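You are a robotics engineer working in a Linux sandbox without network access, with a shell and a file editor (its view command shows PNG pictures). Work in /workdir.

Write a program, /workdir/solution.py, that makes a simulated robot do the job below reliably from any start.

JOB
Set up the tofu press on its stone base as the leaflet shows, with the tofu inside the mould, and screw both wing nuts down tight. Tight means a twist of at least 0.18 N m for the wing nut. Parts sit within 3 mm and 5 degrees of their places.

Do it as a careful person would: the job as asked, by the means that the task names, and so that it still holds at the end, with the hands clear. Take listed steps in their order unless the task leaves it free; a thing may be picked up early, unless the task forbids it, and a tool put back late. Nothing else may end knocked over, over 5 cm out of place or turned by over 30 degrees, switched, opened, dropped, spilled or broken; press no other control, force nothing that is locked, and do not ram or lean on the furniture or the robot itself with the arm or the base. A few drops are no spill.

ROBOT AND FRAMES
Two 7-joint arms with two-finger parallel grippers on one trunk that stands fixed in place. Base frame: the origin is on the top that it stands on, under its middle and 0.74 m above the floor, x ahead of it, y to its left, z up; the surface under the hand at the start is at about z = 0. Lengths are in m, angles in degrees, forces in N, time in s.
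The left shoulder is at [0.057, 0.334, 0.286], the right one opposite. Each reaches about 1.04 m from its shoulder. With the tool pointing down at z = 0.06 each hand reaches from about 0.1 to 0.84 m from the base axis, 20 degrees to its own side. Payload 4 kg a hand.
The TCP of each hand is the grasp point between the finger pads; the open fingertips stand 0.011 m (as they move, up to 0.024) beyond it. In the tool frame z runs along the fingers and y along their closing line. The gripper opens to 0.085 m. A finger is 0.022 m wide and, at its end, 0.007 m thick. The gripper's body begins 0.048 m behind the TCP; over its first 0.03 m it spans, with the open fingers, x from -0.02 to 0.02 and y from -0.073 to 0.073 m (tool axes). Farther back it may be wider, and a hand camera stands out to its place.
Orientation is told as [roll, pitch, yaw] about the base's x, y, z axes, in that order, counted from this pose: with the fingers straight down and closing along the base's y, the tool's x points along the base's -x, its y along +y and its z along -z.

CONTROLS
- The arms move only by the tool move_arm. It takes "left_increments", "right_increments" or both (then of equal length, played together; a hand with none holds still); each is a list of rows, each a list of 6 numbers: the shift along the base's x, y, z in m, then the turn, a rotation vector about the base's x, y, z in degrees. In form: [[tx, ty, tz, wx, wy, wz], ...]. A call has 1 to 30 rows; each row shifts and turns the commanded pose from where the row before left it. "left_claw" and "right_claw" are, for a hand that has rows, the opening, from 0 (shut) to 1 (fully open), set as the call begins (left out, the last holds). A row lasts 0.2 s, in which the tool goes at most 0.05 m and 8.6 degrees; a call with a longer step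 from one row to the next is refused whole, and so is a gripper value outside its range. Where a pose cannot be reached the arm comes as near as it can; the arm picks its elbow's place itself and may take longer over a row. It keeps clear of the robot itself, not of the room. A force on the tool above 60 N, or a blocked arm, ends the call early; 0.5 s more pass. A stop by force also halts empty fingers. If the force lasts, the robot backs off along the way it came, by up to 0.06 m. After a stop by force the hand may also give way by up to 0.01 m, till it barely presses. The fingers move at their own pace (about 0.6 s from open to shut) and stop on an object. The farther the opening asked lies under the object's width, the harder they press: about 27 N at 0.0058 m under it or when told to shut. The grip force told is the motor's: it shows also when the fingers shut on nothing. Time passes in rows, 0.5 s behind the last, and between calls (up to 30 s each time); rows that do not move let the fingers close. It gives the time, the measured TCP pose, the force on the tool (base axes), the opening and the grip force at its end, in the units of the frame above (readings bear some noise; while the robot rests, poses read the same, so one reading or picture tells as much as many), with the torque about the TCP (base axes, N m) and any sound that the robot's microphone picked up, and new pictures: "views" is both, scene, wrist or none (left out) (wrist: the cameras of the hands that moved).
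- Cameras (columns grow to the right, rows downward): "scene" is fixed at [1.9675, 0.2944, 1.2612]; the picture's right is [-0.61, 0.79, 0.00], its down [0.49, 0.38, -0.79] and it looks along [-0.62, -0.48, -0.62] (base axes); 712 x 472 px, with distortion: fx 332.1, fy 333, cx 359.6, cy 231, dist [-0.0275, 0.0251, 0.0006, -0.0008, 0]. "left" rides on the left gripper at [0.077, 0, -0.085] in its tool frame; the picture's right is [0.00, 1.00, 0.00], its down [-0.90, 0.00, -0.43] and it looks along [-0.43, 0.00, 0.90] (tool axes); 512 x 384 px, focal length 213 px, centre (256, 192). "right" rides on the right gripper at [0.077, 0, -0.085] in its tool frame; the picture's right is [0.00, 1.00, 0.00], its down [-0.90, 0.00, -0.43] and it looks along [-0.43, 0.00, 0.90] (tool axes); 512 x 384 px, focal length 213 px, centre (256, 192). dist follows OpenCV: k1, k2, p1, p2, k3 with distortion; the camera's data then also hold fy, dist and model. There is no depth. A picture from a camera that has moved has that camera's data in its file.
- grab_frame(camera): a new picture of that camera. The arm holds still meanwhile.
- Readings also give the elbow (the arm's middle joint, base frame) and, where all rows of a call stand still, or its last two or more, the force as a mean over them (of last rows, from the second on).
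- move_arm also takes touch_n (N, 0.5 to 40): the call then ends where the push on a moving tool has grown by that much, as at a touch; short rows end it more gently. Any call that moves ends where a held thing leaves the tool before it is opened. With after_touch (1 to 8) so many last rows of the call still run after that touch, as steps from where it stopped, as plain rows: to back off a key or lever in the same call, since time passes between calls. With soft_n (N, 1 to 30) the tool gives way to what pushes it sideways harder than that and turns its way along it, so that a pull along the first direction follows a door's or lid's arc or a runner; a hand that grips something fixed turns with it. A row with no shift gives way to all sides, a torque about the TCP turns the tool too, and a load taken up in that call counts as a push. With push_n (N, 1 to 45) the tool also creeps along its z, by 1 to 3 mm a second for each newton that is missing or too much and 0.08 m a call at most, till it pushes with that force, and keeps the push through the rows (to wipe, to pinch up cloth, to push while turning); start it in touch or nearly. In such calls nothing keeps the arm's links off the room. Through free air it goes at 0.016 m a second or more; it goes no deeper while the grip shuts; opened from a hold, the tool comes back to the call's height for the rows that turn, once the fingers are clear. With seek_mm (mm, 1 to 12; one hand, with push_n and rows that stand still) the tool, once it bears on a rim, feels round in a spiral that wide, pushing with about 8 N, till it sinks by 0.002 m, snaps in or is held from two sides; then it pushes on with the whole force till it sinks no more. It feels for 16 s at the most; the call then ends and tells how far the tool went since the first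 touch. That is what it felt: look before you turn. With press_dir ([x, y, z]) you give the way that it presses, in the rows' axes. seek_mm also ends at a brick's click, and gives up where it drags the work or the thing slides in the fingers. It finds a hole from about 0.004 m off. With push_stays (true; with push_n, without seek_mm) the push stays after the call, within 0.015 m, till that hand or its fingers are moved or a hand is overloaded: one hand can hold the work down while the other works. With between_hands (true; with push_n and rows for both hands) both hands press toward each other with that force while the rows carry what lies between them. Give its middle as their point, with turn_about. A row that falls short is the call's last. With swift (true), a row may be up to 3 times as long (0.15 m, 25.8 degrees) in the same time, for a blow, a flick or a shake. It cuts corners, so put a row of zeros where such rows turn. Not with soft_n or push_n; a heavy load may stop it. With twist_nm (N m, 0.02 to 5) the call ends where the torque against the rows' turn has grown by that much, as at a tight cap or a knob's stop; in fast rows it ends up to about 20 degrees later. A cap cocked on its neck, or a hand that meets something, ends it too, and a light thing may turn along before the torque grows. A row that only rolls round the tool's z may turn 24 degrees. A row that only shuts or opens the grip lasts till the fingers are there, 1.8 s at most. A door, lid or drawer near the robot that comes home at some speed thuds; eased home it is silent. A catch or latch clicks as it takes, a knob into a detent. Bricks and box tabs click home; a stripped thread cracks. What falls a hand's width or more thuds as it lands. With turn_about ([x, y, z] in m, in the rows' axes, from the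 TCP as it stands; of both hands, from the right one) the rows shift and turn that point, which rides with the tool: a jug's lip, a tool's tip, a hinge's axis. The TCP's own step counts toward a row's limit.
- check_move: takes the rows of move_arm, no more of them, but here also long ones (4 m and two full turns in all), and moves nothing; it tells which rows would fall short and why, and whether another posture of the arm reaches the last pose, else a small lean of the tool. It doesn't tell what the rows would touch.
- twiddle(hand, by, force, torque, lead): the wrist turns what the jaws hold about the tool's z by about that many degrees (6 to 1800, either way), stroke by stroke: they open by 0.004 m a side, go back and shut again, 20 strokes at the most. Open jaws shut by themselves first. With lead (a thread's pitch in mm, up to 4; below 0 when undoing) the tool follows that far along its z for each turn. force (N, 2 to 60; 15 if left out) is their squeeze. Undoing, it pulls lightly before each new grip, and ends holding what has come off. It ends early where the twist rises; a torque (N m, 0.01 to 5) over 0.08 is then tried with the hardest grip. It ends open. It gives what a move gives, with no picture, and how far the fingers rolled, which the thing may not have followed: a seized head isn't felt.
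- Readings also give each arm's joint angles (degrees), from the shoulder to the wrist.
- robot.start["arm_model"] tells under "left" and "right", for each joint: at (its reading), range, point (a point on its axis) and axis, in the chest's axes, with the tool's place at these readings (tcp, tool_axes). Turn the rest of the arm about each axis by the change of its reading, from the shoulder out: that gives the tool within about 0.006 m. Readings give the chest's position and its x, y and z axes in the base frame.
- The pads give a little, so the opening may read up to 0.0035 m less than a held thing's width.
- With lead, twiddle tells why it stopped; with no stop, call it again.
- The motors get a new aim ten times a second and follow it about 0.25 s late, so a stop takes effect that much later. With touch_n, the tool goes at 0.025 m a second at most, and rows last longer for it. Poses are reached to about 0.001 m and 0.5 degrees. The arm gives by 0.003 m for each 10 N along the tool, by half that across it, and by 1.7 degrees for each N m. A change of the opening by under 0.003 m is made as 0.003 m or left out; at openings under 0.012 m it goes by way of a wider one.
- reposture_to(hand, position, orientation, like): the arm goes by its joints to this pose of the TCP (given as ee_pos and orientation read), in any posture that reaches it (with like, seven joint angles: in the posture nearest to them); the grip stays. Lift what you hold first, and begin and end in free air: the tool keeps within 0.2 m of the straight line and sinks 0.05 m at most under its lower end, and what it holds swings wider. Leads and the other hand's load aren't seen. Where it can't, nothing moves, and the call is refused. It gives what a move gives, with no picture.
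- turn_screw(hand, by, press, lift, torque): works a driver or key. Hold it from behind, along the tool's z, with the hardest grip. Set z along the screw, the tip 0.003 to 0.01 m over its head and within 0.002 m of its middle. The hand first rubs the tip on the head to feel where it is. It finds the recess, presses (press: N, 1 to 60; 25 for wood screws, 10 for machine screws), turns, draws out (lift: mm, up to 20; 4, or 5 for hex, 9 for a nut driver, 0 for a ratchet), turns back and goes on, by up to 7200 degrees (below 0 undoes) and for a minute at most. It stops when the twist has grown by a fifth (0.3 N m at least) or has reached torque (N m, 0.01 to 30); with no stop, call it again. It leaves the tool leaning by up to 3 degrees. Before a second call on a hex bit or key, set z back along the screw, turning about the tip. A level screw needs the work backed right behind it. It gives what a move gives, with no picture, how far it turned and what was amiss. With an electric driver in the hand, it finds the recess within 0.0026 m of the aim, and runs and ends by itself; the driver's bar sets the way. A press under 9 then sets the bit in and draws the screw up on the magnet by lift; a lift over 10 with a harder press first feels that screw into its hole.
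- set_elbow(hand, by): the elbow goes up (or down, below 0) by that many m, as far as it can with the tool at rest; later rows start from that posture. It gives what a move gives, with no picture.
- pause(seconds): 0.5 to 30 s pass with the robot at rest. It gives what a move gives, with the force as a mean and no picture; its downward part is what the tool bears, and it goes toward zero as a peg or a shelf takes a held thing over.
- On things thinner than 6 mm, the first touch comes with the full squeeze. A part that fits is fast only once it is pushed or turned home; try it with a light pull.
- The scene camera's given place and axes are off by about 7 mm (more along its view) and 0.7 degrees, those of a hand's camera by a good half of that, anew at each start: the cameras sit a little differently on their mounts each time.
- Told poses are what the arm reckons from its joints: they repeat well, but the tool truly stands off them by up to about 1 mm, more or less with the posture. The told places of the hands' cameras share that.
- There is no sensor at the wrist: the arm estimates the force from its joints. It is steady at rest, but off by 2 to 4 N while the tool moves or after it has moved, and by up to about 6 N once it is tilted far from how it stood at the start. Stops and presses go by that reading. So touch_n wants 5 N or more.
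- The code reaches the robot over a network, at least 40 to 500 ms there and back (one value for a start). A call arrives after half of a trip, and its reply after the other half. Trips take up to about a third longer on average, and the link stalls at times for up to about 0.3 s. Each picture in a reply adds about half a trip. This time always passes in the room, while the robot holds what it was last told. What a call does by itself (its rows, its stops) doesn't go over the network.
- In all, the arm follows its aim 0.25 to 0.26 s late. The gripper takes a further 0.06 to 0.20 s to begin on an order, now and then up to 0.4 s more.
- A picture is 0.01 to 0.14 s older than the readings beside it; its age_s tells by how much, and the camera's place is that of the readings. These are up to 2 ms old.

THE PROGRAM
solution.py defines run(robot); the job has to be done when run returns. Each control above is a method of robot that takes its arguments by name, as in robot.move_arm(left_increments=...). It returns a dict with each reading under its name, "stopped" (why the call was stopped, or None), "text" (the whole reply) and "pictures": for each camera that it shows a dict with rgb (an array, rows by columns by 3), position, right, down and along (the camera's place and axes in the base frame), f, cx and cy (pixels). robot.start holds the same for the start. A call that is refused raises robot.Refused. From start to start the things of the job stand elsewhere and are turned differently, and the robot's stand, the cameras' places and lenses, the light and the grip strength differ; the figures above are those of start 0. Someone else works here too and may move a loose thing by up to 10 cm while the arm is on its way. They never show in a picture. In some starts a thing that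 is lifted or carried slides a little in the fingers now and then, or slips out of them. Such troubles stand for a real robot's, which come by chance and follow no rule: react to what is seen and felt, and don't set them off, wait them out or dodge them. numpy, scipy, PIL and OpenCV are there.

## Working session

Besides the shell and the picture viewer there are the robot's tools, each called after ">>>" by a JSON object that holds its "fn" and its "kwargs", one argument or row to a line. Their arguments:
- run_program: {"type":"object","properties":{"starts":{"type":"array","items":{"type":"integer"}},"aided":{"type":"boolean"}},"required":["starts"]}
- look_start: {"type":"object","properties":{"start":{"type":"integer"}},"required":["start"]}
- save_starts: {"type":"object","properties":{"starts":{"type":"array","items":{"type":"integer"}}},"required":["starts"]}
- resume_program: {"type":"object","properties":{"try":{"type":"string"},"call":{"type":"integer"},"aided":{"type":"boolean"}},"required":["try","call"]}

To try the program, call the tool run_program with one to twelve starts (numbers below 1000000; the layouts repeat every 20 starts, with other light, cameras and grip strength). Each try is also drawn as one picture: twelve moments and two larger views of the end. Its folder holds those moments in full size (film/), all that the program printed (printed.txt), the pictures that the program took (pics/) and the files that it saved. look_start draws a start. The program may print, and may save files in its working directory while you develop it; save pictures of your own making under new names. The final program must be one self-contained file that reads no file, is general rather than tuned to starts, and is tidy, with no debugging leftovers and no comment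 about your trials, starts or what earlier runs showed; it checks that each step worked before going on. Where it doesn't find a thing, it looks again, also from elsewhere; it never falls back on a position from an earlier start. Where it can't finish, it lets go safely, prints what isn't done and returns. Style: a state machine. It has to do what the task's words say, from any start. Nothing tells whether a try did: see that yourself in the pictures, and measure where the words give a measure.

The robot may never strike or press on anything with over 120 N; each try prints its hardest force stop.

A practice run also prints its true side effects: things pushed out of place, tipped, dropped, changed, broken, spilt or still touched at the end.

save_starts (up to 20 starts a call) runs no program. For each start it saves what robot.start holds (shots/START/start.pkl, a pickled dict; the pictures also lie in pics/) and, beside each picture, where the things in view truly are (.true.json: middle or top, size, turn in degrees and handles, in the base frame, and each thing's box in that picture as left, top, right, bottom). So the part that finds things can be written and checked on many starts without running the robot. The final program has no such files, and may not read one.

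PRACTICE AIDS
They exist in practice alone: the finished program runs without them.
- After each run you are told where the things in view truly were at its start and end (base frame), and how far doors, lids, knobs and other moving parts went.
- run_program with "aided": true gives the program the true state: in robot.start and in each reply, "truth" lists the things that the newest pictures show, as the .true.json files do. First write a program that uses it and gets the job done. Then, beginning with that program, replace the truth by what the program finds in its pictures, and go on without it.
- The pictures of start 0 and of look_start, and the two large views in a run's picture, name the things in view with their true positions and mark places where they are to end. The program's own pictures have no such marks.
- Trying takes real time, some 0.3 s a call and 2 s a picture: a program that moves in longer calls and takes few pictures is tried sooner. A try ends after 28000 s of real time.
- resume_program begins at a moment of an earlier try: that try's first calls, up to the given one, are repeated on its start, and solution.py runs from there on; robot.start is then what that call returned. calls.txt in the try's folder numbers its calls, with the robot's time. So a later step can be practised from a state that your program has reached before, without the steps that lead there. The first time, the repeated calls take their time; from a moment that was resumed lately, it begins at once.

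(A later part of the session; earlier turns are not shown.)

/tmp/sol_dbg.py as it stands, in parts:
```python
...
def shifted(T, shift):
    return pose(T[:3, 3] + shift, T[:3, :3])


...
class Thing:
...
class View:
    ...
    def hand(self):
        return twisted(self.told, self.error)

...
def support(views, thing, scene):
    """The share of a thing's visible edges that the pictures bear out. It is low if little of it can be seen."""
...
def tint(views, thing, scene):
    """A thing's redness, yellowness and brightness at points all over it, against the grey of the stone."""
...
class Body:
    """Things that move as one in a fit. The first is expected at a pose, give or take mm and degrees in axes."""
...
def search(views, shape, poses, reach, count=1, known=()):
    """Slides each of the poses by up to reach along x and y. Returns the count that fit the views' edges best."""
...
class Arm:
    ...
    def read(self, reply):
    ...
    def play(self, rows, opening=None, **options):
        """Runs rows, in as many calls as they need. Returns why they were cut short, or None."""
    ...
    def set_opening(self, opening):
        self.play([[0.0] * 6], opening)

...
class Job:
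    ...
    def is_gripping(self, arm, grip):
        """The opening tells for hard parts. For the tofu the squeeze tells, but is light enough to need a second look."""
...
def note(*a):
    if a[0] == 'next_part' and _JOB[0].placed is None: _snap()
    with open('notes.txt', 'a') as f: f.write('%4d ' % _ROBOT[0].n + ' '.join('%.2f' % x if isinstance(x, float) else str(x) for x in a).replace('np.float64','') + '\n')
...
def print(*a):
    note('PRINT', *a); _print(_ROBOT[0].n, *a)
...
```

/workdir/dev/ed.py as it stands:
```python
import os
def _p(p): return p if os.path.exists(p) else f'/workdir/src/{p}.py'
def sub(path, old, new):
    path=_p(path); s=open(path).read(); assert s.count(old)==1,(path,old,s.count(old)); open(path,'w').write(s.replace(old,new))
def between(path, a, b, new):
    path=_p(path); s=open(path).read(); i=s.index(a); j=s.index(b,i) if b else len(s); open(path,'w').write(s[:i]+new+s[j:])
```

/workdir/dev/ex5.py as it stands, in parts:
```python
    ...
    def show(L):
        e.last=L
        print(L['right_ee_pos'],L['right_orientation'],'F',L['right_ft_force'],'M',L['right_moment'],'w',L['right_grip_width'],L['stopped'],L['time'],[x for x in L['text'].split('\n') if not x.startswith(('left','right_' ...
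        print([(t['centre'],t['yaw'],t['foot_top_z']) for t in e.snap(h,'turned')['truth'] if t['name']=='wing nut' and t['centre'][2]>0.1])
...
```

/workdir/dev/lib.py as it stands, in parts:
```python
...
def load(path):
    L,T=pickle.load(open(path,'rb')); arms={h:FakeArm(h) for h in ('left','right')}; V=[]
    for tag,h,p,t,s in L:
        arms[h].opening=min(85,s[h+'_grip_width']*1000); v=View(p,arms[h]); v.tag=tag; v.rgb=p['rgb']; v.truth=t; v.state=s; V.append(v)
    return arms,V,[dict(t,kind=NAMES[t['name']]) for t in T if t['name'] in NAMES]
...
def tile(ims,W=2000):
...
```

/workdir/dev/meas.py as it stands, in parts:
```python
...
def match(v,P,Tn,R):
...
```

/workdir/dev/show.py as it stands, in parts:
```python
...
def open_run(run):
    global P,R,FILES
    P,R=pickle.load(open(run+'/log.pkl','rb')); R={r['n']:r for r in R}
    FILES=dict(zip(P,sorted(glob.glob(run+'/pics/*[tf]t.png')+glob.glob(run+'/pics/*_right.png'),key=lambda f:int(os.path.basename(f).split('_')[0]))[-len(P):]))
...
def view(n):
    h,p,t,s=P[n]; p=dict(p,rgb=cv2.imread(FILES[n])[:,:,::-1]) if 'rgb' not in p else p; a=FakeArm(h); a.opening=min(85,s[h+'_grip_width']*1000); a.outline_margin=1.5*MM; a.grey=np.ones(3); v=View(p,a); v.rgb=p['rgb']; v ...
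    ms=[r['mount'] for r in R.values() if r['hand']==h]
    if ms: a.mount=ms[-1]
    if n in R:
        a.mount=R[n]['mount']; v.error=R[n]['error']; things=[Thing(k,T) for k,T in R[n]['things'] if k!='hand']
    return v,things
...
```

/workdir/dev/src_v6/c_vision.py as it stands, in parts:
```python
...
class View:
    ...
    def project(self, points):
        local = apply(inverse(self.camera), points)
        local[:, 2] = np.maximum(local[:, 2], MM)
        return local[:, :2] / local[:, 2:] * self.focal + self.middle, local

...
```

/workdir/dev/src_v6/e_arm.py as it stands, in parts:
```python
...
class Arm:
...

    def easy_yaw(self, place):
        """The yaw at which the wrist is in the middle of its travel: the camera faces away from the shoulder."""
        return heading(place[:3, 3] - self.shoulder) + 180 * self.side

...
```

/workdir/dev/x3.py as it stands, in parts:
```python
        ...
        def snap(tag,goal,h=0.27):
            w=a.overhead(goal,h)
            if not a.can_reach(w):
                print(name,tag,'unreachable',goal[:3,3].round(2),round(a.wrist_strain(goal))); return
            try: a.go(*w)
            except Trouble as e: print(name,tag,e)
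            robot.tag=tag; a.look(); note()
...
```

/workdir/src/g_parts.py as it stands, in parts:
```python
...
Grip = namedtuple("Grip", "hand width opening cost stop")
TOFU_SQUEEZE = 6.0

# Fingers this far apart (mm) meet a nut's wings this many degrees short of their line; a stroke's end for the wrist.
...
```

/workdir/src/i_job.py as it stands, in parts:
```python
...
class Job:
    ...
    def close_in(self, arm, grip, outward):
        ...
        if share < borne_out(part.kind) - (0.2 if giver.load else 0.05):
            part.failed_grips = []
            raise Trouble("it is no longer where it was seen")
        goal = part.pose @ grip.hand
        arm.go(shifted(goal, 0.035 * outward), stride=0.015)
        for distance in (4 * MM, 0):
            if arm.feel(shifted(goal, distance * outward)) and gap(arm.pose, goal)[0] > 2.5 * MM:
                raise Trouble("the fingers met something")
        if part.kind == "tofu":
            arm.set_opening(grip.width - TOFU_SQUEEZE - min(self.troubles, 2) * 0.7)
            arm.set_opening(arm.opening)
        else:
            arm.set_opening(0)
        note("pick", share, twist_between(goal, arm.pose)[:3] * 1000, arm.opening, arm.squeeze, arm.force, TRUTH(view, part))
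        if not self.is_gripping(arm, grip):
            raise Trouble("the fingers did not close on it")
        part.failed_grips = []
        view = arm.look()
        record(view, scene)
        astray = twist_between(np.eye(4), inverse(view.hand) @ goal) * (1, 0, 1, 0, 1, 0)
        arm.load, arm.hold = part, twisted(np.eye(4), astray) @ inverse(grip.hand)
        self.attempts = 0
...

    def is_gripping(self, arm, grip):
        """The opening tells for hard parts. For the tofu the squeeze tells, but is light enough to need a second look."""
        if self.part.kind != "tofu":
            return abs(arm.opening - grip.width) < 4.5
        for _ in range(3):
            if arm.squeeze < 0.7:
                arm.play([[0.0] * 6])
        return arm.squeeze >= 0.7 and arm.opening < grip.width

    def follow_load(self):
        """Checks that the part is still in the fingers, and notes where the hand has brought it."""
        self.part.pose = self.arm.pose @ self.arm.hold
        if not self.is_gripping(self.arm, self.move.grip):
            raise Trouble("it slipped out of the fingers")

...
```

>>> {"fn": "resume_program", "kwargs": {
  "try": "045_start38",
  "call": 145,
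  "aided": true
}}

```text
start 38: the program ran to its end; ended at 422 s after 168 calls; force stops 0; side effects: tofu curd broken; picture: runs/046_start38/film.png
truly, at the start (base frame, m): stone press base middle [0.527, 0.053, 0.076], turned -8.0 degrees; drain board middle [0.628, -0.284, 0.019], turned 91.0 degrees; block of tofu middle [0.517, -0.336, 0.023], turned 91.0 degrees; pressing board middle [0.436, -0.337, 0.024], turned 91.0 degrees; round pressure block middle [0.3, -0.37, 0.018], turned -34.0 degrees; press crossbar middle [0.525, 0.4, 0.02], turned -180.0 degrees; long mould board middle [0.54, 0.28, 0.035], turned 90.0 degrees; short mould board middle [0.64, 0.28, 0.035], turned 90.0 degrees; long mould board middle [0.49, 0.28, 0.035], turned 90.0 degrees; short mould board middle [0.59, 0.28, 0.035], turned 90.0 degrees; wing nut middle [0.449, -0.194, 0.014], turned -87.0 degrees; wing nut middle [0.391, 0.25, 0.014], turned -123.0 degrees; mould board tray middle [0.525, 0.315, 0.009], turned 90.0 degrees; tofu press leaflet middle [0.244, 0.039, 0.133], turned 91.0 degrees; tofu tray middle [0.548, -0.285, 0.007], turned 91.0 degrees; patchwork cloth middle [0.321, 0.583, 0.024], its own corners [[0.318, 0.595, 0.006], [0.35, 0.699, 0.006], [0.291, 0.546, 0.031], [0.352, 0.53, 0.014]], 15% lying open
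truly, at the end (base frame, m): stone press base middle [0.527, 0.053, 0.076], turned -8.0 degrees; drain board middle [0.527, 0.053, 0.036], turned 173.0 degrees; block of tofu middle [0.517, -0.335, 0.023], turned 90.0 degrees; pressing board middle [0.436, -0.337, 0.024], turned 91.0 degrees; round pressure block middle [0.3, -0.37, 0.018], turned -34.0 degrees; press crossbar middle [0.525, 0.4, 0.02], turned -180.0 degrees; long mould board middle [0.54, 0.28, 0.035], turned 90.0 degrees; short mould board middle [0.64, 0.28, 0.035], turned 90.0 degrees; long mould board middle [0.49, 0.28, 0.035], turned 90.0 degrees; short mould board middle [0.59, 0.28, 0.035], turned 90.0 degrees; wing nut middle [0.449, -0.197, 0.014], turned -87.0 degrees; wing nut middle [0.391, 0.25, 0.014], turned -123.0 degrees; tofu tray middle [0.548, -0.285, 0.007], turned 91.0 degrees; patchwork cloth middle [0.321, 0.583, 0.024], its own corners [[0.318, 0.595, 0.006], [0.35, 0.699, 0.006], [0.291, 0.546, 0.031], [0.352, 0.53, 0.014]], 15% lying open; flat bamboo basket middle [0.345, 0.595, 0.018], turned 90.0 degrees; mould board tray middle [0.525, 0.315, 0.009], turned 90.0 degrees
47.5 47.9/1.6 47.3/2.3 44.8/8.6 47.9/1.2 47.3/2.1 46.5/2.3 47.9/1.4 46.5/2.0 47.9/1.6 46.9/1.7 47.3/1.4 48.3/2.4 47.6/1.1 47.9/1.4
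47 47.6/1.4 46.5/2.0 47.3/1.1! 45.8/1.4 47.6/1.0 46.9/1.4 47.6/0.8! 43.0/6.0! 47.3/0.1 46.9/0.0 46.9/0.1 46.9/0.0 46.9/0.1 46.9/0.1
46.5 46.9/0.2 46.9/0.1 46.9/0.1 46.9/0.1 46.9/0.1 46.9/0.0 46.9/0.0 46.9/0.1 46.9/0.0 46.9/0.1 46.9/0.1 46.9/0.1 46.9/0.1 46.9/0.1
46 45.8/0.3 46.5/0.3 46.5/0.1 46.5/0.1 46.5/0.1 46.5/0.1 46.5/0.1 46.5/0.1 46.5/0.1 46.5/0.1 46.5/0.0 46.5/0.1 46.5/0.0 46.5/0.1
```

>>> {"fn": "resume_program", "kwargs": {
  "try": "045_start53",
  "call": 134,
  "aided": true
}}

```text
start 53: the program ran to its end; ended at 449 s after 168 calls; force stops 0; side effects: tofu curd is still touched; picture: runs/047_start53/film.png
truly, at the start (base frame, m): stone press base middle [0.532, 0.034, 0.076], turned -12.0 degrees; drain board middle [0.605, -0.225, 0.019], turned 90.0 degrees; block of tofu middle [0.493, -0.275, 0.023], turned 90.0 degrees; pressing board middle [0.412, -0.275, 0.024], turned 90.0 degrees; round pressure block middle [0.49, -0.155, 0.023], turned 90.0 degrees; press crossbar middle [0.535, 0.44, 0.02], turned -1.0 degrees; long mould board middle [0.54, 0.33, 0.035], turned 90.0 degrees; short mould board middle [0.64, 0.33, 0.035], turned 90.0 degrees; long mould board middle [0.49, 0.33, 0.035], turned 90.0 degrees; short mould board middle [0.59, 0.33, 0.035], turned 90.0 degrees; wing nut middle [0.307, -0.191, 0.009], turned -88.0 degrees; wing nut middle [0.427, 0.306, 0.014], turned -169.0 degrees; mould board tray middle [0.525, 0.365, 0.009], turned 90.0 degrees; tofu tray middle [0.525, -0.225, 0.007], turned 90.0 degrees; patchwork cloth middle [0.321, 0.633, 0.024], its own corners [[0.318, 0.645, 0.006], [0.35, 0.749, 0.006], [0.291, 0.596, 0.031], [0.352, 0.58, 0.014]], 15% lying open; flat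 bamboo basket middle [0.345, 0.645, 0.018], turned 90.0 degrees
truly, at the end (base frame, m): stone press base middle [0.532, 0.034, 0.076], turned -12.0 degrees; drain board middle [0.533, 0.034, 0.036], turned -12.0 degrees; block of tofu middle [0.494, -0.272, 0.023], turned 90.0 degrees; pressing board middle [0.412, -0.275, 0.024], turned 90.0 degrees; round pressure block middle [0.49, -0.155, 0.023], turned 90.0 degrees; press crossbar middle [0.535, 0.44, 0.02], turned -1.0 degrees; long mould board middle [0.54, 0.33, 0.035], turned 90.0 degrees; short mould board middle [0.64, 0.33, 0.035], turned 90.0 degrees; long mould board middle [0.49, 0.33, 0.035], turned 90.0 degrees; short mould board middle [0.59, 0.33, 0.035], turned 90.0 degrees; wing nut middle [0.307, -0.191, 0.009], turned -88.0 degrees; wing nut middle [0.427, 0.306, 0.014], turned -169.0 degrees; tofu tray middle [0.525, -0.225, 0.007], turned 90.0 degrees; patchwork cloth middle [0.321, 0.633, 0.024], its own corners [[0.318, 0.645, 0.006], [0.35, 0.749, 0.006], [0.291, 0.596, 0.031], [0.352, 0.58, 0.014]], 15% lying open; mould board tray middle [0.525, 0.365, 0.009], turned 90.0 degrees; flat bamboo basket middle [0.345, 0.645, 0.018], turned 90.0 degrees
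47.5 47.6/2.0 46.0/2.7 46.4/2.6 47.6/1.5 46.0/2.7 47.6/2.7 47.6/1.6 49.2/0.0! 48.0/1.2 48.4/0.4! 47.6/1.0 47.6/0.8 47.2/1.6 47.6/2.5
47 46.4/1.8 46.4/1.9 46.4/1.9 46.0/1.9 47.6/1.2 46.0/1.6 47.2/0.9 46.4/1.6 45.6/2.0 45.6/2.1 45.6/2.1 46.4/1.2 46.8/2.9 47.2/1.8
46.5 46.0/2.0 45.6/2.4 46.8/1.5 46.0/1.7 45.6/1.6 47.2/2.1 46.0/1.6 46.0/1.8 46.0/1.7 45.2/2.4 46.8/1.7 45.6/2.8 47.2/1.2 45.2/1.9
46 46.4/1.6 45.2/2.5 45.2/2.3 46.4/1.8 45.2/2.4 46.8/0.9! 46.0/1.5 46.4/0.7 45.2/1.8 46.4/1.4 45.2/1.7 46.4/1.2 45.2/1.7 44.8/1.8
```

```bash
cd /workdir; for d in runs/0{25,26,27,28,30,32,35,37,45}_start*; do [ -f $d/notes.txt ] && awk -v d=${d:5} '/ pick \[.drain/{k="d"} / pick \[.tofu/{k="t"} / pick \[.(long|short|press|block|cross|wing)/{k=""} k!=""&&/stop:/&&!(k in got){st[k]="!"} k!=""&&/ pick [0-9]/&&!(k in got){s=$0; sub(/^[^]]*\] */,"",s); split(s,a," "); got[k]=a[1]"/"a[2]} END{if("t" in got){split(got["d"],b,"/"); print b[2], got["t"] st["t"], d}}' $d/notes.txt; done | sort -n | awk '{printf "%s %s %s; ", $1,$2,$3; if(NR%4==0)print ""}'
```

```text
20.50 46.40/2.60 032_start1; 20.90 46.70/2.50 030_start1; 21.50 46.40/2.60 025_start4; 22.10 46.40/3.30 030_start4; 
23.50 46.50/2.50 035_start44; 24.80 46.40/2.60 032_start14; 25.00 46.80/2.30 032_start19; 26.30 47.10/1.90 045_start70; 
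26.60 44.90/4.50 030_start0; 26.70 44.90/4.10 032_start0; 26.80 44.90/3.90 030_start12; 26.80 46.40/3.00 025_start12; 
27.30 46.90/1.30! 045_start38; 27.70 45.30/3.90 032_start13; 27.90 46.40/2.70 037_start40; 28.00 45.90/2.20 030_start11; 
28.00 45.90/3.00 027_start11; 28.10 47.20/2.50 045_start31; 28.40 46.40/2.70 035_start15; 29.20 46.40/2.30 032_start15; 
30.00 46.40/2.60 037_start62; 30.20 46.50/2.80 025_start2; 30.50 46.40/2.30 025_start3; 30.60 46.40/2.60 035_start3; 
31.00 46.40/2.30 030_start3; 31.00 46.40/2.90 032_start3; 31.50 46.50/3.00 030_start2; 32.70 46.40/3.00 037_start67; 
33.60 46.10/3.10 045_start52; 34.50 46.10/2.60 037_start26; 38.60 46.80/2.60 045_start16; 38.80 46.30/2.70 037_start16; 
38.90 45.10/3.90 045_start34; 39.10 46.10/3.40 035_start16; 39.70 46.10/2.40 037_start64; 39.80 46.40/2.60! 035_start6; 
39.90 44.90/3.90 032_start6; 39.90 44.90/4.30 030_start6; 40.00 46.40/2.30! 025_start6; 41.20 46.00/2.60 035_start45; 
41.70 46.80/2.50 045_start29; 42.10 46.00/3.00 030_start5; 42.60 45.90/2.40 037_start65; 42.90 45.20/3.60 032_start18; 
42.90 45.60/3.20 032_start17; 43.10 44.90/4.80 035_start17; 43.30 46.00/2.70 027_start7; 43.30 46.00/3.10 025_start7; 
43.60 46.00/3.10 026_start7; 44.10 46.10/3.10 037_start41; 44.50 46.00/2.60 030_start8; 44.70 44.40/4.50 045_start53; 
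44.70 44.50/3.90 025_start9; 44.70 44.80/4.10 032_start8; 44.70 45.90/2.80 030_start10; 44.70 46.40/2.40 030_start9; 
44.90 45.90/2.80 025_start10; 44.90 46.00/2.80 035_start8; 45.00 46.00/2.70 025_start8; 
```

```bash
cd /workdir; cp /tmp/sol_dbg.py solution.py; sed -n '/^def slide_score/,$p' src/d_search.py; sed -n '/^def support/,/^def tint/p' src/c_vision.py
```

```text
def slide_score(plan, shape, place, slide):
    """How well the model's edges lie on the plan's edges, for each shift of up to slide cells."""
    eye = plan.view.camera[:3, 3]
    facing = plan.view.facing_edges(shape, place)
    facing = facing[np.abs(shape.tangents[facing] @ place[2, :3]) < 0.98]
    facing = facing[np.linspace(0, len(facing) - 1, min(len(facing), 120)).astype(int)]
    rays = apply(place, shape.points[facing]) - eye
    tangents = shape.tangents[facing] @ place[:3, :3].T
    angles = 2 * np.arctan2(*(tangents - rays * (tangents[:, 2] / rays[:, 2])[:, None])[:, 1::-1].T)
    layer = np.clip(plan.cell * (eye[2] - place[2, 3]) / (slide * plan.cell + MM), 4 * MM, 0.05)
    heights = np.round((rays[:, 2] + eye[2]) / layer) * layer
    spots = eye[:2] + rays[:, :2] * ((heights - eye[2]) / rays[:, 2])[:, None]
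    corners = np.round((spots - plan.spot) / plan.cell).astype(int) + plan.half_cells - slide
    size = 2 * slide + 1
    score = np.zeros((size, size), np.float32)
    for (column, row), height, angle in zip(corners, heights, angles):
        if 0 <= min(column, row) and max(column, row) <= 2 * (plan.half_cells - slide):
            for layer_map, share in zip(plan.edges(round(height, 4)), (np.cos(angle), np.sin(angle))):
                score = cv2.scaleAdd(layer_map[row:row + size, column:column + size], float(share), score)
    return score / max(len(facing), 1)


def settle(views, thing, known):
    """Tips, turns and lifts a roughly placed thing, in ever smaller steps, to where it fits the views best."""
    for share in (1, 0.5, 0.25):
        middle = pose(thing.centre)
        poses = [twisted(middle, share * np.r_[0, 0, 12 * MM * rise, np.radians((13, 13, 4)) * tips])
                 @ inverse(middle) @ thing.pose for rise, *tips in product((0, -1, 1), repeat=4)]
        thing.pose = search(views, thing.shape, poses, 0.02, known=known)[0]


def edge_score(view, maps, shape, place, chosen, shifts):
    """How well the chosen edge points of a shape lie on the view's edges, summed up, for each of the shifts."""
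    points = apply(place, shape.points[chosen])
    ahead = apply(place, shape.points[chosen] + 0.5 * MM * shape.tangents[chosen])
    angles = 2 * np.arctan2(*(view.project(ahead)[0] - view.project(points)[0]).T[::-1])
    pixels = np.float32(view.project((shifts[:, None] + points).reshape(-1, 3))[0]).reshape(len(shifts), -1, 2)
    return sum(cv2.remap(layer, pixels, None, cv2.INTER_LINEAR) @ share
               for layer, share in zip(maps, (np.cos(angles), np.sin(angles))))


def peaks(scores, count):
    """The flat indices of the highest local maxima in an array."""
    return np.argsort(np.where(scores == maximum_filter(scores, 3), -scores, np.inf), axis=None)[:count]


def likely_shifts(view, things, scene, rises=(0,), count=1):
    """The shifts of a few mm, level or with one of the rises, that bring the things' edges best onto the view's."""
    steps = np.linspace(-7, 7, 21)
    shifts = np.array(list(product(steps, steps, rises))) * MM
    maps, scores = edge_directions(view.masked(), 1.0), np.zeros(len(shifts))
    for thing in things:
        chosen = view.visible_edges(thing, scene)[::2]
        for first in range(0, len(chosen), 50):
            scores += edge_score(view, maps, thing.shape, thing.pose, chosen[first:first + 50], shifts)
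    scores = (scores + 1) / (1 + (shifts ** 2).sum(1) / 0.012 ** 2)
    return shifts[peaks(scores.reshape(len(steps), len(steps), -1), count)]


def align(view, things, scene):
    """Finds how far a view is off, by things whose places the other arm's camera has given."""
    fits = []
    for shift in likely_shifts(view, things, scene, range(-7, 8), 4):
        view.error = np.r_[-shift, 0, 0, 0]
        fit([view], [Body(things, *RIGID)], scene, (5, 4, 3, 3, 2), LOOSE)
        fits.append((sum(support([view], thing, scene) for thing in things), view.error))
    view.error = max(fits, key=lambda option: option[0])[1]


def likely_slides(views, part, hand, scene, count=3):
    """The likeliest poses of a gripped part that may have slid along the pads and tipped about their closing line."""
    pads = hand @ pose(15 * MM * Z)
    xs, zs = np.arange(-8, 8.1), np.arange(-6, 13.1)
    shifts = np.array([(x, 0, z) for x in xs for z in zs]) * MM @ pads[:3, :3].T
    step = np.degrees(1.4 * MM / part.shape.radius)
    tips = [pads @ pose(rotation=turn(Y, step * steps)) @ inverse(pads) for steps in range(-12, 13)]
    scores = np.zeros((len(tips), len(shifts)))
    for view in views:
        maps = edge_directions(view.masked(), 1.0)
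        chosen = view.visible_edges(part, scene)
        chosen = chosen[::1 + len(chosen) // 200]
        for score, tip in zip(scores, tips if len(chosen) else []):
            score += edge_score(view, maps, part.shape, tip @ part.pose, chosen, shifts) / len(chosen)
    best = np.unravel_index(peaks(scores.reshape(len(tips), len(xs), len(zs)), count), scores.shape)
    return [pose(shifts[shift]) @ tips[tip] @ part.pose for tip, shift in zip(*best)]


def find_in_hand(views, part, hand, scene, rounds=4):
    """Fits a gripped part anew. Returns whether it has slid; any slide but a downward one needs clear proof."""
    fits = []
    for place in [part.pose] + likely_slides(views, part, hand, scene):
        part.pose = place
        fit(views, [Body([part], 1.2, (1.5, 3, 2), axes=hand[:3, :3])], scene, (3, 3, 2, 2), RIGID)
        merit = np.mean([support([view], part, scene) for view in views])
        if fits:
            trust, unslid = min(fits[0][0] / 0.55, 1) ** 2, fits[0][1]
            slide = (apply(part.pose @ inverse(unslid), hand[:3, 3]) - hand[:3, 3]) / MM
            merit -= trust * (0.06 + 0.04 * np.clip(np.linalg.norm(slide) + 1.2 * min(slide[2], 0), 0, 4))
        fits.append((merit, part.pose))
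    best = np.argmax([merit for merit, _ in fits])
    note("   slides", np.array([merit for merit, _ in fits])) if best else None
    part.pose = fits[best][1]
    if best and rounds > 1:
        find_in_hand(views, part, hand, scene, rounds - 1)
    return best > 0
def support(views, thing, scene):
    """The share of a thing's visible edges that the pictures bear out. It is low if little of it can be seen."""
    hits, facing = [], 0
    for view in views:
        facing += len(view.facing_edges(thing.shape, thing.pose))
        chosen = view.visible_edges(thing, scene)
        if len(chosen):
            edges = view.track(thing, chosen, 3)
            hits += list(np.clip(edges.strength / 0.08, 0, 1) * np.exp(-edges.offset ** 4))
    return sum(hits) / max(len(hits), 0.5 * facing / len(views), 1)


def tint(views, thing, scene):
```

```bash
cd /workdir; cat dev/t2.py | head -24; cat dev/show.py | head -20
```

```text
import sys,re; runs=sys.argv[1:]; sys.argv=['x',runs[0]]; __name__='x'
exec(open('/workdir/dev/show.py').read())
for run in runs:
    d=sorted(glob.glob(f'/workdir/runs/{run}'))[-1]; open_run(d)
    L=[l.split() for l in open(d+'/notes.txt',errors='ignore')]
    firsts=[int(L[i][0])+2 for i in range(1,len(L)) if len(L[i])>1 and L[i][1]=='lower' and L[i-1][1]=='spot']
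    out=[]
    for n in firsts:
        if n not in R or n-1 not in R: continue
        top,things=view(n-1); side,_=view(n); h=top.arm.name
        base=[t for t in things if t.kind=='base'][0]
        b=Bench(); 
        def onpress(t): return t.kind not in('tray','leaflet') and np.linalg.norm(t.centre[:2]-base.centre[:2])<0.12
        cand=[t for t in things if onpress(t)]
        i0=things.index(base); b.press=things[i0:]
        scene=things+[Thing('hand',top.hand,top.hand_shape)]
        old=[np.mean(sorted(support([v],t,scene) for t in b.press)[-3:]) for v in (top,side)]; olde=side.error.copy()
        side.error=np.zeros(6); t0=time.time()
        b.press_body().move(np.r_[np.random.RandomState(n).randn(2)*1.5e-3,0,0,0,0])
        b.nudge_press(top,scene); align(side,b.press,scene); fit([top,side],[b.press_body()],scene,(4,3,3,2),(RIGID,LOOSE))
        new=[np.mean(sorted(support([v],t,scene) for t in b.press)[-3:]) for v in (top,side)]
        both=np.mean(sorted(support([top,side],t,scene) for t in b.press)[-3:])
        out.append('%d%s %.2f/%.2f>%.2f/%.2f=%.2f %s'%(n,h[0],*old,*new,both,np.int32(np.round(side.error*1000)) if both<0.65 or abs(new[1]-old[1])>0.1 else ''))
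    print(run,'%.1fs'%(time.time()-t0),' | '.join(out),flush=True)
# usage: show.py run call [call...] -> overlay of the recorded things on pictures (or plain picture)
exec(open('/workdir/dev/lib.py').read())
import os
run=sys.argv[1]; run=run if os.path.isdir(run) else sorted(glob.glob(f'/workdir/runs/{run}*'))[-1]
def open_run(run):
    global P,R,FILES
    P,R=pickle.load(open(run+'/log.pkl','rb')); R={r['n']:r for r in R}
    FILES=dict(zip(P,sorted(glob.glob(run+'/pics/*[tf]t.png')+glob.glob(run+'/pics/*_right.png'),key=lambda f:int(os.path.basename(f).split('_')[0]))[-len(P):]))
open_run(run)
def view(n):
    h,p,t,s=P[n]; p=dict(p,rgb=cv2.imread(FILES[n])[:,:,::-1]) if 'rgb' not in p else p; a=FakeArm(h); a.opening=min(85,s[h+'_grip_width']*1000); a.outline_margin=1.5*MM; a.grey=np.ones(3); v=View(p,a); v.rgb=p['rgb']; v.truth=t; v.state=s; things=[]
    ms=[r['mount'] for r in R.values() if r['hand']==h]
    if ms: a.mount=ms[-1]
    if n in R:
        a.mount=R[n]['mount']; v.error=R[n]['error']; things=[Thing(k,T) for k,T in R[n]['things'] if k!='hand']
    return v,things
if __name__=='__main__' and len(sys.argv)>2:
    ims=[]; sc=float(os.environ.get('S',2)); crop=os.environ.get('C')
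    for a in sys.argv[2:]:
        plain=a.endswith('p'); n=int(a.rstrip('p')); n=min(P,key=lambda k:abs(k-n))
```

```bash
cd /workdir; cat > dev/t5.py <<'EOF'
import sys,re; runs=sys.argv[1:]; sys.argv=['x',runs[0]]; __name__='x'
exec(open('/workdir/dev/show.py').read())
for run in runs:
    d=sorted(glob.glob(f'/workdir/runs/{run}'))[-1]; open_run(d); out=[]; t0=time.time()
    for l in open(d+'/notes.txt',errors='ignore'):
        m=re.match(r" *(\d+) pick \['(.*)'\]",l)
        if not m: continue
        n=min(k for k in R if k>int(m[1])); v,things=view(n)
        part=min([t for t in things if t.kind==m[2]],key=lambda t:np.linalg.norm(t.centre-v.hand[:3,3]))
        others=[t for t in things if t is not part]
        a=support([v],part,things); p0=part.pose
        part.pose=search([v],part.shape,[part.pose],0.06,1,others)[0]
        fit([v],[Body([part],(2,2,.5),(.3,.3,4))],things,view_play=RIGID)
        out.append('%s %.2f'%(m[2][:2],a)+(' >%.2f@%d'%(support([v],part,things),1000*gap(p0,part.pose)[0]) if gap(p0,part.pose)[0]>.002 else ''))
    print(run,'%.0fs'%(time.time()-t0),' | '.join(out),flush=True)
EOF
python dev/t5.py 045_start{16,29,70,31,52,53,34,38} 037_start{40,67}
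```

```text
045_start16 2s dr 0.79 | to 0.85 | lo 0.83 | lo 0.83 | lo 0.85 | sh 0.99 | sh 0.99 | pr 0.84 | bl 0.89 | cr 0.83 | wi 0.47 | wi 0.46 | wi 0.79
045_start29 1s dr 0.83 | to 0.91 | lo 0.93 | lo 0.89 | sh 0.94 | sh 0.90 | pr 0.70 | bl 0.91 | cr 0.94 | wi 0.75 | wi 0.67
045_start70 1s dr 0.82 | to 0.85 | lo 0.88 | lo 0.90 | sh 1.00 | sh 1.00 | pr 0.88 | bl 0.92 | cr 0.90 | wi 0.53 | wi 0.57
045_start31 1s dr 0.78 | to 0.86 | lo 0.86 | lo 0.85 | sh 1.00 | sh 0.97 | sh 1.00 | pr 0.72 | bl 0.65 | cr 0.92 | wi 0.39 | wi 0.65
045_start52 1s dr 0.85 | to 0.88 | lo 0.82 | lo 0.86 | sh 0.99 | sh 1.00 | pr 0.91 | bl 0.91 | cr 0.90 | wi 0.62 | wi 0.45
045_start53 1s dr 0.47 >0.79@29 | dr 0.81 | to 0.82 | lo 0.94 | lo 0.92 | sh 0.93 | sh 0.93 | pr 0.83 | bl 0.95 | cr 0.92 | wi 0.78 | wi 0.64
045_start34 1s dr 0.81 | dr 0.80 | to 0.94 | lo 0.92 | lo 0.90 | sh 1.00 | sh 1.00 | pr 0.78 | bl 0.92 | cr 0.93 | wi 0.76 | wi 0.55 | wi 0.72 | wi 0.75
045_start38 1s dr 0.84 | dr 0.84 | to 0.95 | to 0.58 | lo 0.93 | lo 0.96 | sh 0.93 | sh 0.98 >0.63@9 | pr 0.74 | bl 0.91 | cr 0.92 | wi 0.70 | wi 0.73 | wi 0.77
037_start40 1s dr 0.83 | to 0.90 | lo 0.95 | lo 0.90 | sh 0.91 | sh 0.89 | pr 0.74 | bl 0.95 | cr 0.96 | wi 0.67 | wi 0.66
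037_start67 2s dr 0.84 | to 0.88 | lo 0.94 | lo 0.93 | lo 0.95 | sh 0.95 | sh 0.87 | sh 0.88 | sh 0.94 | sh 0.98 | sh 0.99 | sh 0.97 | sh 0.83 | pr 0.80 | bl 0.89 | cr 0.94 | cr 0.91 | wi 0.71 | wi 0.70
```

```bash
cd /workdir; cat > /tmp/e.py <<'EOF'
exec(open('/workdir/dev/ed.py').read())
between('i_job','''        if part.kind == "tofu":
            arm.set_opening(grip.width - TOFU''','        note("pick"','''        if part.kind == "tofu":
            arm.cradle(grip.width)
        else:
            arm.set_opening(0)
''')
between('i_job','    def is_gripping(self, arm, grip):','    def follow_load','''    def is_gripping(self, arm, grip):
        if self.part.kind == "tofu":
            return arm.opening < grip.width and (arm.squeeze > 0.8 or arm.mean_squeeze() > 0.35)
        return abs(arm.opening - grip.width) < 4.5

''')
sub('g_parts','TOFU_SQUEEZE = 6.0\n','')
sub('e_arm','''    def easy_yaw(self''','''    def mean_squeeze(self):
        readings = []
        for _ in range(3):
            self.play([[0.0] * 6])
            readings.append(self.squeeze)
        return np.mean(readings)

    def cradle(self, width):
        """Shuts lightly on something soft, a little more if need be, and tells the fingers to stay where they are."""
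        self.set_opening(width - 6.4)
        self.set_opening(self.opening)
        if self.mean_squeeze() < 1.2:
            self.set_opening(self.opening - 3.1)
            self.set_opening(self.opening)

    def easy_yaw(self''')
EOF
python /tmp/e.py; E="$(cat X)|stroke|twists"; ./n 045_start31 300 385 "$E" | cut -c1-150; echo; ./n 045_start52 790 870 "$E|stray" | cut -c1-130; grep -a "wing nut \[" runs/045_start52/notes.txt | head -3
```

```text
 302 spot [309 -18 311] [0.53 0.19 -0.82]
 304 watch [0.82 0.75 0.71 0.62] chg [-0.7 -1.9 -0.4 2.1 0.1 -0.] err [0.5 0.2 84. -0.3 -1.1 0.5] F 0 T[0 0 0]/1
 307 watch [0.9 0.74 0.73 0.62] chg [0. -1.4 0.3 1.3 0.3 0.2] err [0.9 -0.6 67.4 -0.1 -0.7 0.1] F 2 T[0 -1 0]/1
 310 watch [0.89 0.74 0.67 0.63] chg [0.2 -0.9 0.5 0.9 0.5 0.2] err [0.6 -0.4 64.4 -0.2 -0.5 0.2] F 1 T[-1 -1 0]/1
 313 watch [0.95 0.7 0.69 0.65] chg [0.4 -0.9 -0. 0.8 0.3 0.3] err [0.7 0.1 62. -0.4 -1. 0.1] F 1 T[0 -1 0]/1
 316 watch [0.98 0.7 0.69 0.63] chg [0.2 -0.2 0.1 0.2 0.3 0.1] err [0.4 -0.6 60.9 -0.3 -0.3 0.2] F 1 T[-1 -1 0]/2
 319 watch [0.98 0.7 0.71 0.64] chg [-0.2 -0.1 0.2 0.1 -0.2 0.] err [0. 0. 62. 0.2 -0.1 -0.4] F 1 T[-1 -1 0]/3
 322 watch [0.98 0.59 0.72 0.66] chg [0.1 -0.2 -0. 0.2 -0. 0.] err [0.2 -0. 56.9 0.3 -0.2 -0.3] F 1 T[-2 -1 0]/3
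 325 watch [0.97 0.67 0.68 0.67] chg [-0.1 0.6 0.3 -0.6 -0.1 -0.2] err [-0.2 1.2 36.6 0.3 0.2 0.1] F 0 T[-1 -1 0]/3
 328 watch [0.99 0.68 0.71 0.65] chg [-0.4 0.3 0.3 -0.2 -0.2 -0.1] err [0.1 -0.2 34.1 -0.1 0.3 0.2] F 1 T[0 -1 1]/3
 331 watch [0.99 0.66 0.72 0.67] chg [-0.1 0.3 0.1 -0.2 -0. -0.1] err [-0.2 0. 31.8 -0. 0.5 0.1] F 1 T[0 -1 1]/3
 334 watch [0.99 0.56 0.72 0.63] chg [-0.3 -0. 0.1 0.1 -0.3 0.] err [0. 0.3 27.2 0.1 0.4 0.1] F 2 T[0 -2 1]/3
 337 watch [0.98 0.52 0.7 0.6] chg [-0.3 -0.2 0. 0.1 -0.3 0.] err [-0.1 -0.6 0.5 0.1 -0.3 -0.4] F 2 T[0 -1 1]/2
 347 INSPECT short board 0.90 [-2.54 -0.57 0.13] [-0.19 1.92 -0.4] T[0 -1 1]/2
 347 PRINT short board: it does not sit in its place
 353 examine 0.91 [455.43 34.85 58.8] [-0. 0.03 1.] T[1 -1 1]/2
 353 plan [('left', 'fit', 4, 63, [456, 36, 29])]
 360 pick 0.97 [-0.39 -0.02 0.06] 10.10 27.70 [0. -0.1 0.8] T[1 -1 1]/2
 367 spot [475 -68 216] [-0.13 0.74 -0.66]
 369 watch [0.86 0.51 0.67 0.62] chg [-0. -0.7 -0.8 0.9 0. -0.4] err [1.4 -0.5 84.6 -0. -0.5 0.4] F 1 T[0 0 0]/1
 372 watch [0.93 0.56 0.68 0.64] chg [0.4 -0.5 -0.5 0.5 0.3 -0.1] err [-0.5 -0.2 66.8 -0.4 -0.3 0.2] F 0 T[0 -1 0]/0
 375 watch [0.93 0.6 0.68 0.63] chg [0.1 0.2 -0.2 -0.2 0.2 -0.1] err [-0.2 0.5 64.4 -0. 0.1 -0.3] F 0 T[0 0 0]/1
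 378 watch [0.9 0.59 0.72 0.65] chg [0.1 -0.2 -0.1 0.2 0.1 0.] err [0. 0.1 61.7 -0.1 -0. 0.2] F 1 T[0 0 0]/1
 381 watch [0.89 0.62 0.74 0.65] chg [-0.2 -0. 0.1 0.1 -0.2 0.] err [0.1 0.1 57.9 0. -0.1 0.2] F 0 T[0 0 0]/1
 384 watch [0.96 0.65 0.65 0.63] chg [0.2 0.4 0.1 -0.3 0.3 -0.] err [0.4 -0.1 36.1 -0.2 0.1 -0.3] F 2 T[0 0 0]/1

 795 stop: stopped in row 4 (left hand): the torque grew by the amount asked; the commanded pose is now the measured one
 804 stop: stopped in row 4 (left hand): the held thing left the tool; the commanded pose is now the measured one
 814 INSPECT wing nut 0.44 [0.31 0.25 1.31] [-0.24 -1.21 0.03] T[0 -1 -2]/0
 814 look_around wing nut
 823 wing nut [] 
 823 wing nut [] 
 825 UNTANGLE left [-75.1 39.6 -95.6 96.3 39.2 89.1 66.7]
 825 RISE left [-75.1 39.6 -95.6 96.3 39.2 89.1 66.7]
 836 wing nut [] 
 836 wing nut [] 
 836 PRINT wing nut: it is nowhere to be seen
 836 look_around wing nut
 845 wing nut [] 
 845 wing nut [] 
 856 wing nut [(0.35)] [319.32 261.47 11.37]
 856 wing nut [(0.35)] [319.34 261.48 11.39]
 862 examine 0.44 [319.52 263.22 9.49] [-0.04 1. 0.] T[0 -1 0]/90
 862 plan [('left', 'pass on', 8, 25, [437, 267, 101]), ('right', 'fit', 0, 57, [497, -93, 141])]
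 869 pick 0.45 [-0.96 -0.44 0.12] 19.10 34.00 [0.6 -2.2 -1.7] T[0 -1 0]/90
  29 wing nut [(0.69)] [ 326.04 -328.66   11.3 ]
  58 wing nut [(0.42)] [320.87 260.71   9.7 ]
 823 wing nut [] 
```

```bash
cd /workdir; python - <<'EOF'
import sys; sys.argv=['x','045_start52']; __name__='x'
exec(open('/workdir/dev/show.py').read())
ims=[]
for n in sorted(P):
    if (29<n<=38 or 814<n<=856) and P[n][0]=='left':
        v,_=view(n); p=v.project(np.array([[.32,.262,.009]]))[0][0]
        x,y=np.int32(p); im=cv2.copyMakeBorder(np.ascontiguousarray(v.rgb[:,:,::-1]),40,40,40,40,0)
        c=im[max(y,0):y+80,max(x,0):x+80] if 0<=x<512 and 0<=y<384 else np.zeros((80,80,3),np.uint8)
        c=cv2.resize(c,(320,320),interpolation=cv2.INTER_CUBIC); cv2.putText(c,'%d %d,%d'%(n,x,y),(4,16),0,.6,(0,0,255),2); ims.append(c)
cv2.imwrite('v/s.png',tile(ims,1000))
EOF
sed -n '/^def edge_directions/,/^def search/p' src/d_search.py; sed -n '/^def tint/,/^$/p' src/c_vision.py; sed -n '/    def masked/,/^$/p' src/c_vision.py
```

```text
def edge_directions(picture, blur=0.7):
    """Two maps of a picture's edges, by their doubled angles. The picture's fourth layer masks them."""
    dx, dy = (cv2.Sobel(picture, cv2.CV_32F, *order)[..., :3] / 8 for order in ((1, 0), (0, 1)))
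    doubled = np.array([(dy * dy - dx * dx).sum(2), -2 * (dx * dy).sum(2)])
    size = np.hypot(*doubled) + 1e-9
    doubled *= picture[..., 3] / (np.sqrt(size) * (np.sqrt(size) + 0.06))
    return [cv2.GaussianBlur(layer, (0, 0), blur) - 0.7 * cv2.GaussianBlur(layer, (0, 0), 3) for layer in doubled]


class Plan:
    """A view redrawn from above on level planes around a spot, as maps of its edges."""

    def __init__(self, view, spot, half_cells, cell, image):
        self.view, self.spot, self.half_cells, self.cell, self.image = view, spot, half_cells, cell, image
        self.maps = {}

    def picture(self, height):
        to_camera = inverse(self.view.camera)
        corner = np.r_[self.spot - self.half_cells * self.cell, height]
        lens = np.array([[self.view.focal, 0, self.view.middle[0]], [0, self.view.focal, self.view.middle[1]], Z])
        homography = lens @ np.c_[to_camera[:3, :2] * self.cell, apply(to_camera, corner)]
        return cv2.warpPerspective(self.image, homography, (2 * self.half_cells + 1,) * 2,
                                   flags=cv2.INTER_LINEAR | cv2.WARP_INVERSE_MAP, borderMode=cv2.BORDER_REPLICATE)

    def edges(self, height):
        if height not in self.maps:
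            self.maps[height] = edge_directions(self.picture(height))
        return self.maps[height]


def search(views, shape, poses, reach, count=1, known=()):
def tint(views, thing, scene):
    """A thing's redness, yellowness and brightness at points all over it, against the grey of the stone."""
    colours = [np.zeros((0, 3))]
    for view in views:
        points = apply(thing.pose, thing.shape.core)
        points = points[view.in_sight(points, [other for other in scene if other is not thing])]
        if len(points):
            colours.append(view.sample(view.project(points)[0]) / view.arm.grey)
    red, green, blue = np.vstack(colours).T + 0.01
    return np.log(red / green), np.log(green / blue), green

    def masked(self, things=(), floor=0.0):
        """The picture with a fourth layer: 0 where the hand shows, or what stands up above floor; 1 elsewhere."""
        mask = np.pad(np.ones(np.array(self.image.shape[:2]) - 2, np.float32), 1)
        pieces = [apply(self.hand, solid.corners) for solid in self.hand_shape.solids[2:]]
        pieces += [apply(thing.pose, solid.corners) for thing in things for solid in thing.shape.solids]
        for corners in pieces:
            pixels, local = self.project(corners)
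            if local[:, 2].max() > 0.02 and corners[:, 2].max() > floor + 14 * MM:
                cv2.fillConvexPoly(mask, cv2.convexHull(np.int32(pixels.clip(-9000, 9000))), 0)
        return np.dstack([np.sqrt(self.image + 0.05), cv2.erode(mask, np.ones((4, 4)))])
```

View /workdir/v/s.png

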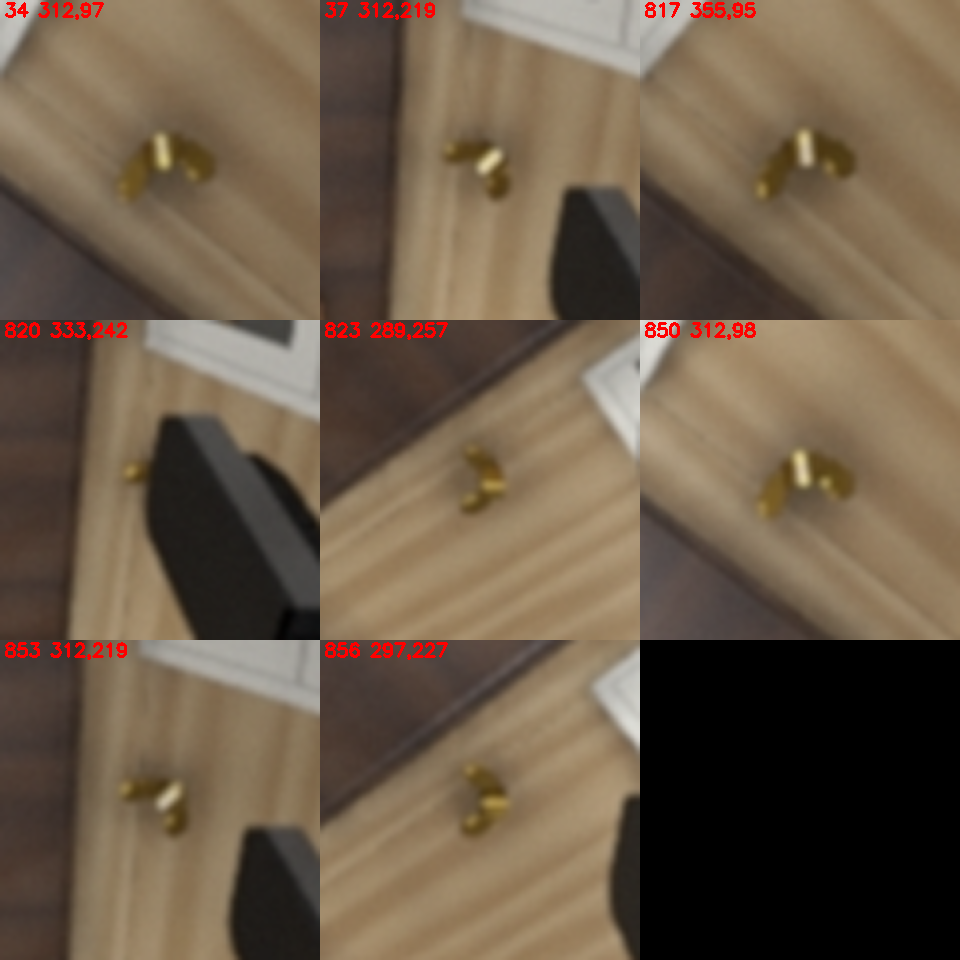

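```bash
cd /workdir; for d in runs/0{30,32,35,37,45}_start*; do [ -f $d/notes.txt ] && awk '/ examine \[/{k=($0~/wing/)} k&&/ examine [0-9]/{printf "%s ",$3}' $d/notes.txt; done | tr ' ' '\n' | sort -n | uniq -c | awk '{printf "%s:%s ",$2,$1}'; echo; echo survey; cat runs/0{30,32,35,37,45}_start*/notes.txt | awk '$1<70 && /wing nut \[/' | sed -E 's/.*nut \[\(?([0-9.]*).*/\1/' | sort -n | uniq -c | awk '{printf "%s:%s ",$2,$1}'; echo; echo onstud;  cat runs/0{30,32,35,37,45}_start*/notes.txt | awk '/on stud/{print $4}' | sort -n | head -8 | tr '\n' ' '; echo; echo inspect; cat runs/0{30,32,35,37,45}_start*/notes.txt | awk '/INSPECT wing/{print $5}' | sort -n | head -12 | tr '\n' ' '; echo; sed -n '/^class View/,/    def masked/p' src/c_vision.py | head -90
```

```text
0.32:1 0.33:1 0.39:1 0.42:1 0.44:1 0.45:1 0.46:1 0.47:3 0.48:2 0.49:2 0.50:2 0.51:1 0.52:1 0.53:7 0.54:8 0.55:8 0.56:8 0.57:7 0.58:13 0.59:9 0.60:9 0.61:6 0.62:3 0.63:4 0.64:2 0.65:10 0.66:8 0.67:9 0.68:8 0.69:2 0.70:4 0.71:5 0.72:2 0.73:2 0.74:1 0.75:2 0.76:1 
survey
0.35:1 0.42:2 0.43:1 0.44:1 0.47:1 0.51:2 0.53:3 0.55:2 0.56:3 0.57:2 0.58:2 0.59:2 0.6:1 0.61:3 0.62:2 0.63:3 0.64:7 0.65:11 0.66:1 0.67:6 0.68:7 0.69:7 0.7:5 0.71:6 0.72:4 0.73:2 0.74:3 0.75:4 0.76:1 0.79:1 
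onstud
0.12 0.21 0.40 0.42 0.43 0.46 0.46 0.51 
inspect
0.34 0.36 0.38 0.42 0.42 0.42 0.43 0.43 0.43 0.44 0.44 0.45 
class View:
    """A picture from a hand's camera. error is the small twist by which the hand stood off its told pose."""

    def __init__(self, picture, arm):
        self.arm = arm
        self.hand_shape = hand_model(round(arm.opening))
        self.image = cv2.GaussianBlur(np.float32(picture["rgb"]) / 110, (0, 0), 0.6)
        self.focal = picture["f"]
        self.middle = np.array([picture["cx"], picture["cy"]]) - 0.5
        axes = Rotation.from_matrix(np.c_[picture["right"], picture["down"], picture["along"]]).as_matrix()
        self.told = pose(picture["position"], axes) @ inverse(CAMERA)
        self.error = np.zeros(6)

    @property
    def hand(self):
        return twisted(self.told, self.error)

    @property
    def camera(self):
        return self.hand @ self.arm.mount

    def project(self, points):
        local = apply(inverse(self.camera), points)
        local[:, 2] = np.maximum(local[:, 2], MM)
        return local[:, :2] / local[:, 2:] * self.focal + self.middle, local

    def sample(self, pixels, interpolation=cv2.INTER_LINEAR):
        flat = np.float32(pixels).reshape(len(pixels), -1, 2)
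        colours = cv2.remap(self.image, flat, None, interpolation, borderMode=cv2.BORDER_REPLICATE)
        return colours.reshape(*pixels.shape[:-1], 3)

    def in_sight(self, points, others):
        """Which points lie in the picture, hidden neither by the hand nor by the other things."""
        pixels, local = self.project(points)
        height, width = self.image.shape[:2]
        seen = (local[:, 2] > 0.02) & (pixels > 3).all(1) & (pixels < (width - 4, height - 4)).all(1)
        eye = self.camera[:3, 3]
        covers = [(self.hand_shape.solids[2:], self.hand, self.arm.outline_margin)]
        for solids, place, margin in covers + [(other.shape.solids, other.pose, -0.3 * MM) for other in others]:
            back = inverse(place)
            seen[seen] = ~blocked(solids, apply(back, eye), apply(back, points[seen]), margin)
        return seen

    def masked(self, things=(), floor=0.0):
```

```bash
cd /workdir; cat > dev/t6.py <<'EOF'
import sys,re; runs=sys.argv[1:]; sys.argv=['x',runs[0]]; __name__='x'
exec(open('/workdir/dev/show.py').read())
def greys():
    G={}
    for h in ('left','right'):
        ns=[n for n in sorted(R) if P[n][0]==h]; S=pickle.load(open(d+'/snap.pkl','rb')); s=S[max(S)]
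        G[h]=s['arms'][int(h=='left')][1]
    return G
def brass(views,t,scene):
    r,y,b=tint(views,t,scene); s=y-1.5*r
    return [np.mean(s>k) if len(s) else 0 for k in (.15,.3)]
rows=[]
for run in runs:
    d=sorted(glob.glob(f'/workdir/runs/{run}'))[-1]; open_run(d); G=greys(); kind=None
    for l in open(d+'/notes.txt',errors='ignore'):
        m=re.match(r" *(\d+) (\w+) \['(.*)'\]",l)
        if m: kind=m[3]; state=m[2]; continue
        m=re.match(r" *(\d+) +(examine|INSPECT|on stud|watch|pick) ",l)
        if not m or kind!='wing nut': continue
        n=int(m[1]); ks=[k for k in sorted(R) if k<=n][-(1 if m[2] in('on stud','pick') else 2):]
        V=[]
        for k in ks: v,things=view(k); v.arm.grey=G[v.arm.name]; V.append(v)
        T=[t for t in V[-1].truth or [] if t['name']=='wing nut']
        nuts=[t for t in things if t.kind=='wing nut']
        part=min(nuts,key=lambda t:np.linalg.norm(t.centre-V[0].hand[:3,3]))
        if m[2]=='watch': things=things+[Thing('hand',V[0].hand,V[0].hand_shape)]
        for W in ([[v] for v in V] if m[2]=='watch' else [V]):
            p0=part.pose; a=[support(W,part,things),*brass(W,part,things)]
            part.pose=shifted(p0,np.array([.006,.006,0])); a+=[support(W,part,things),*brass(W,part,things)]; part.pose=p0
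            rows.append((m[2]+('' if m[2]!='watch' else '_top' if W[0] is V[0] else '_side')+('2' if state=='take_over' else ''),run,n,a))
for tag in sorted({r[0] for r in rows}):
    A=np.array([r[3] for r in rows if r[0]==tag]); print(tag,len(A)); print('  min',A.min(0),'p10',np.percentile(A,10,axis=0),'med',np.median(A,0),'max',A.max(0))
pickle.dump(rows,open('/tmp/rows.pkl','wb'))
EOF
python dev/t6.py 045_start{16,29,70,31,52,53,34,38} 037_start{40,67,26,41,62,64,65} 035_start{3,8,15,17,44,45}
```

```text
INSPECT 41
  min [0.34 0.75 0.57 0.09 0.09 0.05] p10 [0.43 0.86 0.64 0.1  0.11 0.08] med [0.5  0.92 0.71 0.14 0.24 0.2 ] max [0.59 0.98 0.85 0.2  0.57 0.47]
examine 64
  min [0.41 0.64 0.53 0.04 0.29 0.23] p10 [0.53 0.74 0.68 0.06 0.37 0.28] med [0.59 0.99 0.96 0.09 0.53 0.44] max [0.72 1.   1.   0.17 0.73 0.68]
on stud 41
  min [0.42 0.96 0.93 0.04 0.36 0.29] p10 [0.53 0.99 0.96 0.05 0.43 0.34] med [0.63 1.   0.99 0.1  0.56 0.5 ] max [0.7  1.   1.   0.21 0.64 0.63]
pick 47
  min [0.39 0.29 0.21 0.03 0.15 0.09] p10 [0.53 0.77 0.64 0.06 0.39 0.28] med [0.64 1.   0.95 0.1  0.51 0.41] max [0.79 1.   1.   0.28 0.78 0.72]
pick2 41
  min [0.24 0.28 0.2  0.05 0.   0.  ] p10 [0.3  0.41 0.35 0.08 0.   0.  ] med [0.4  0.5  0.45 0.12 0.14 0.11] max [0.64 0.88 0.79 0.23 0.55 0.46]
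watch_side 327
  min [0.29 0.62 0.35 0.05 0.   0.  ] p10 [0.39 0.82 0.53 0.09 0.35 0.21] med [0.52 0.92 0.81 0.15 0.62 0.47] max [0.69 1.   0.98 0.31 0.92 0.79]
watch_top 327
  min [0.37 0.91 0.84 0.03 0.34 0.25] p10 [0.51 0.99 0.96 0.06 0.44 0.38] med [0.59 1.   0.99 0.1  0.67 0.59] max [0.72 1.   1.   0.23 0.87 0.85]
```

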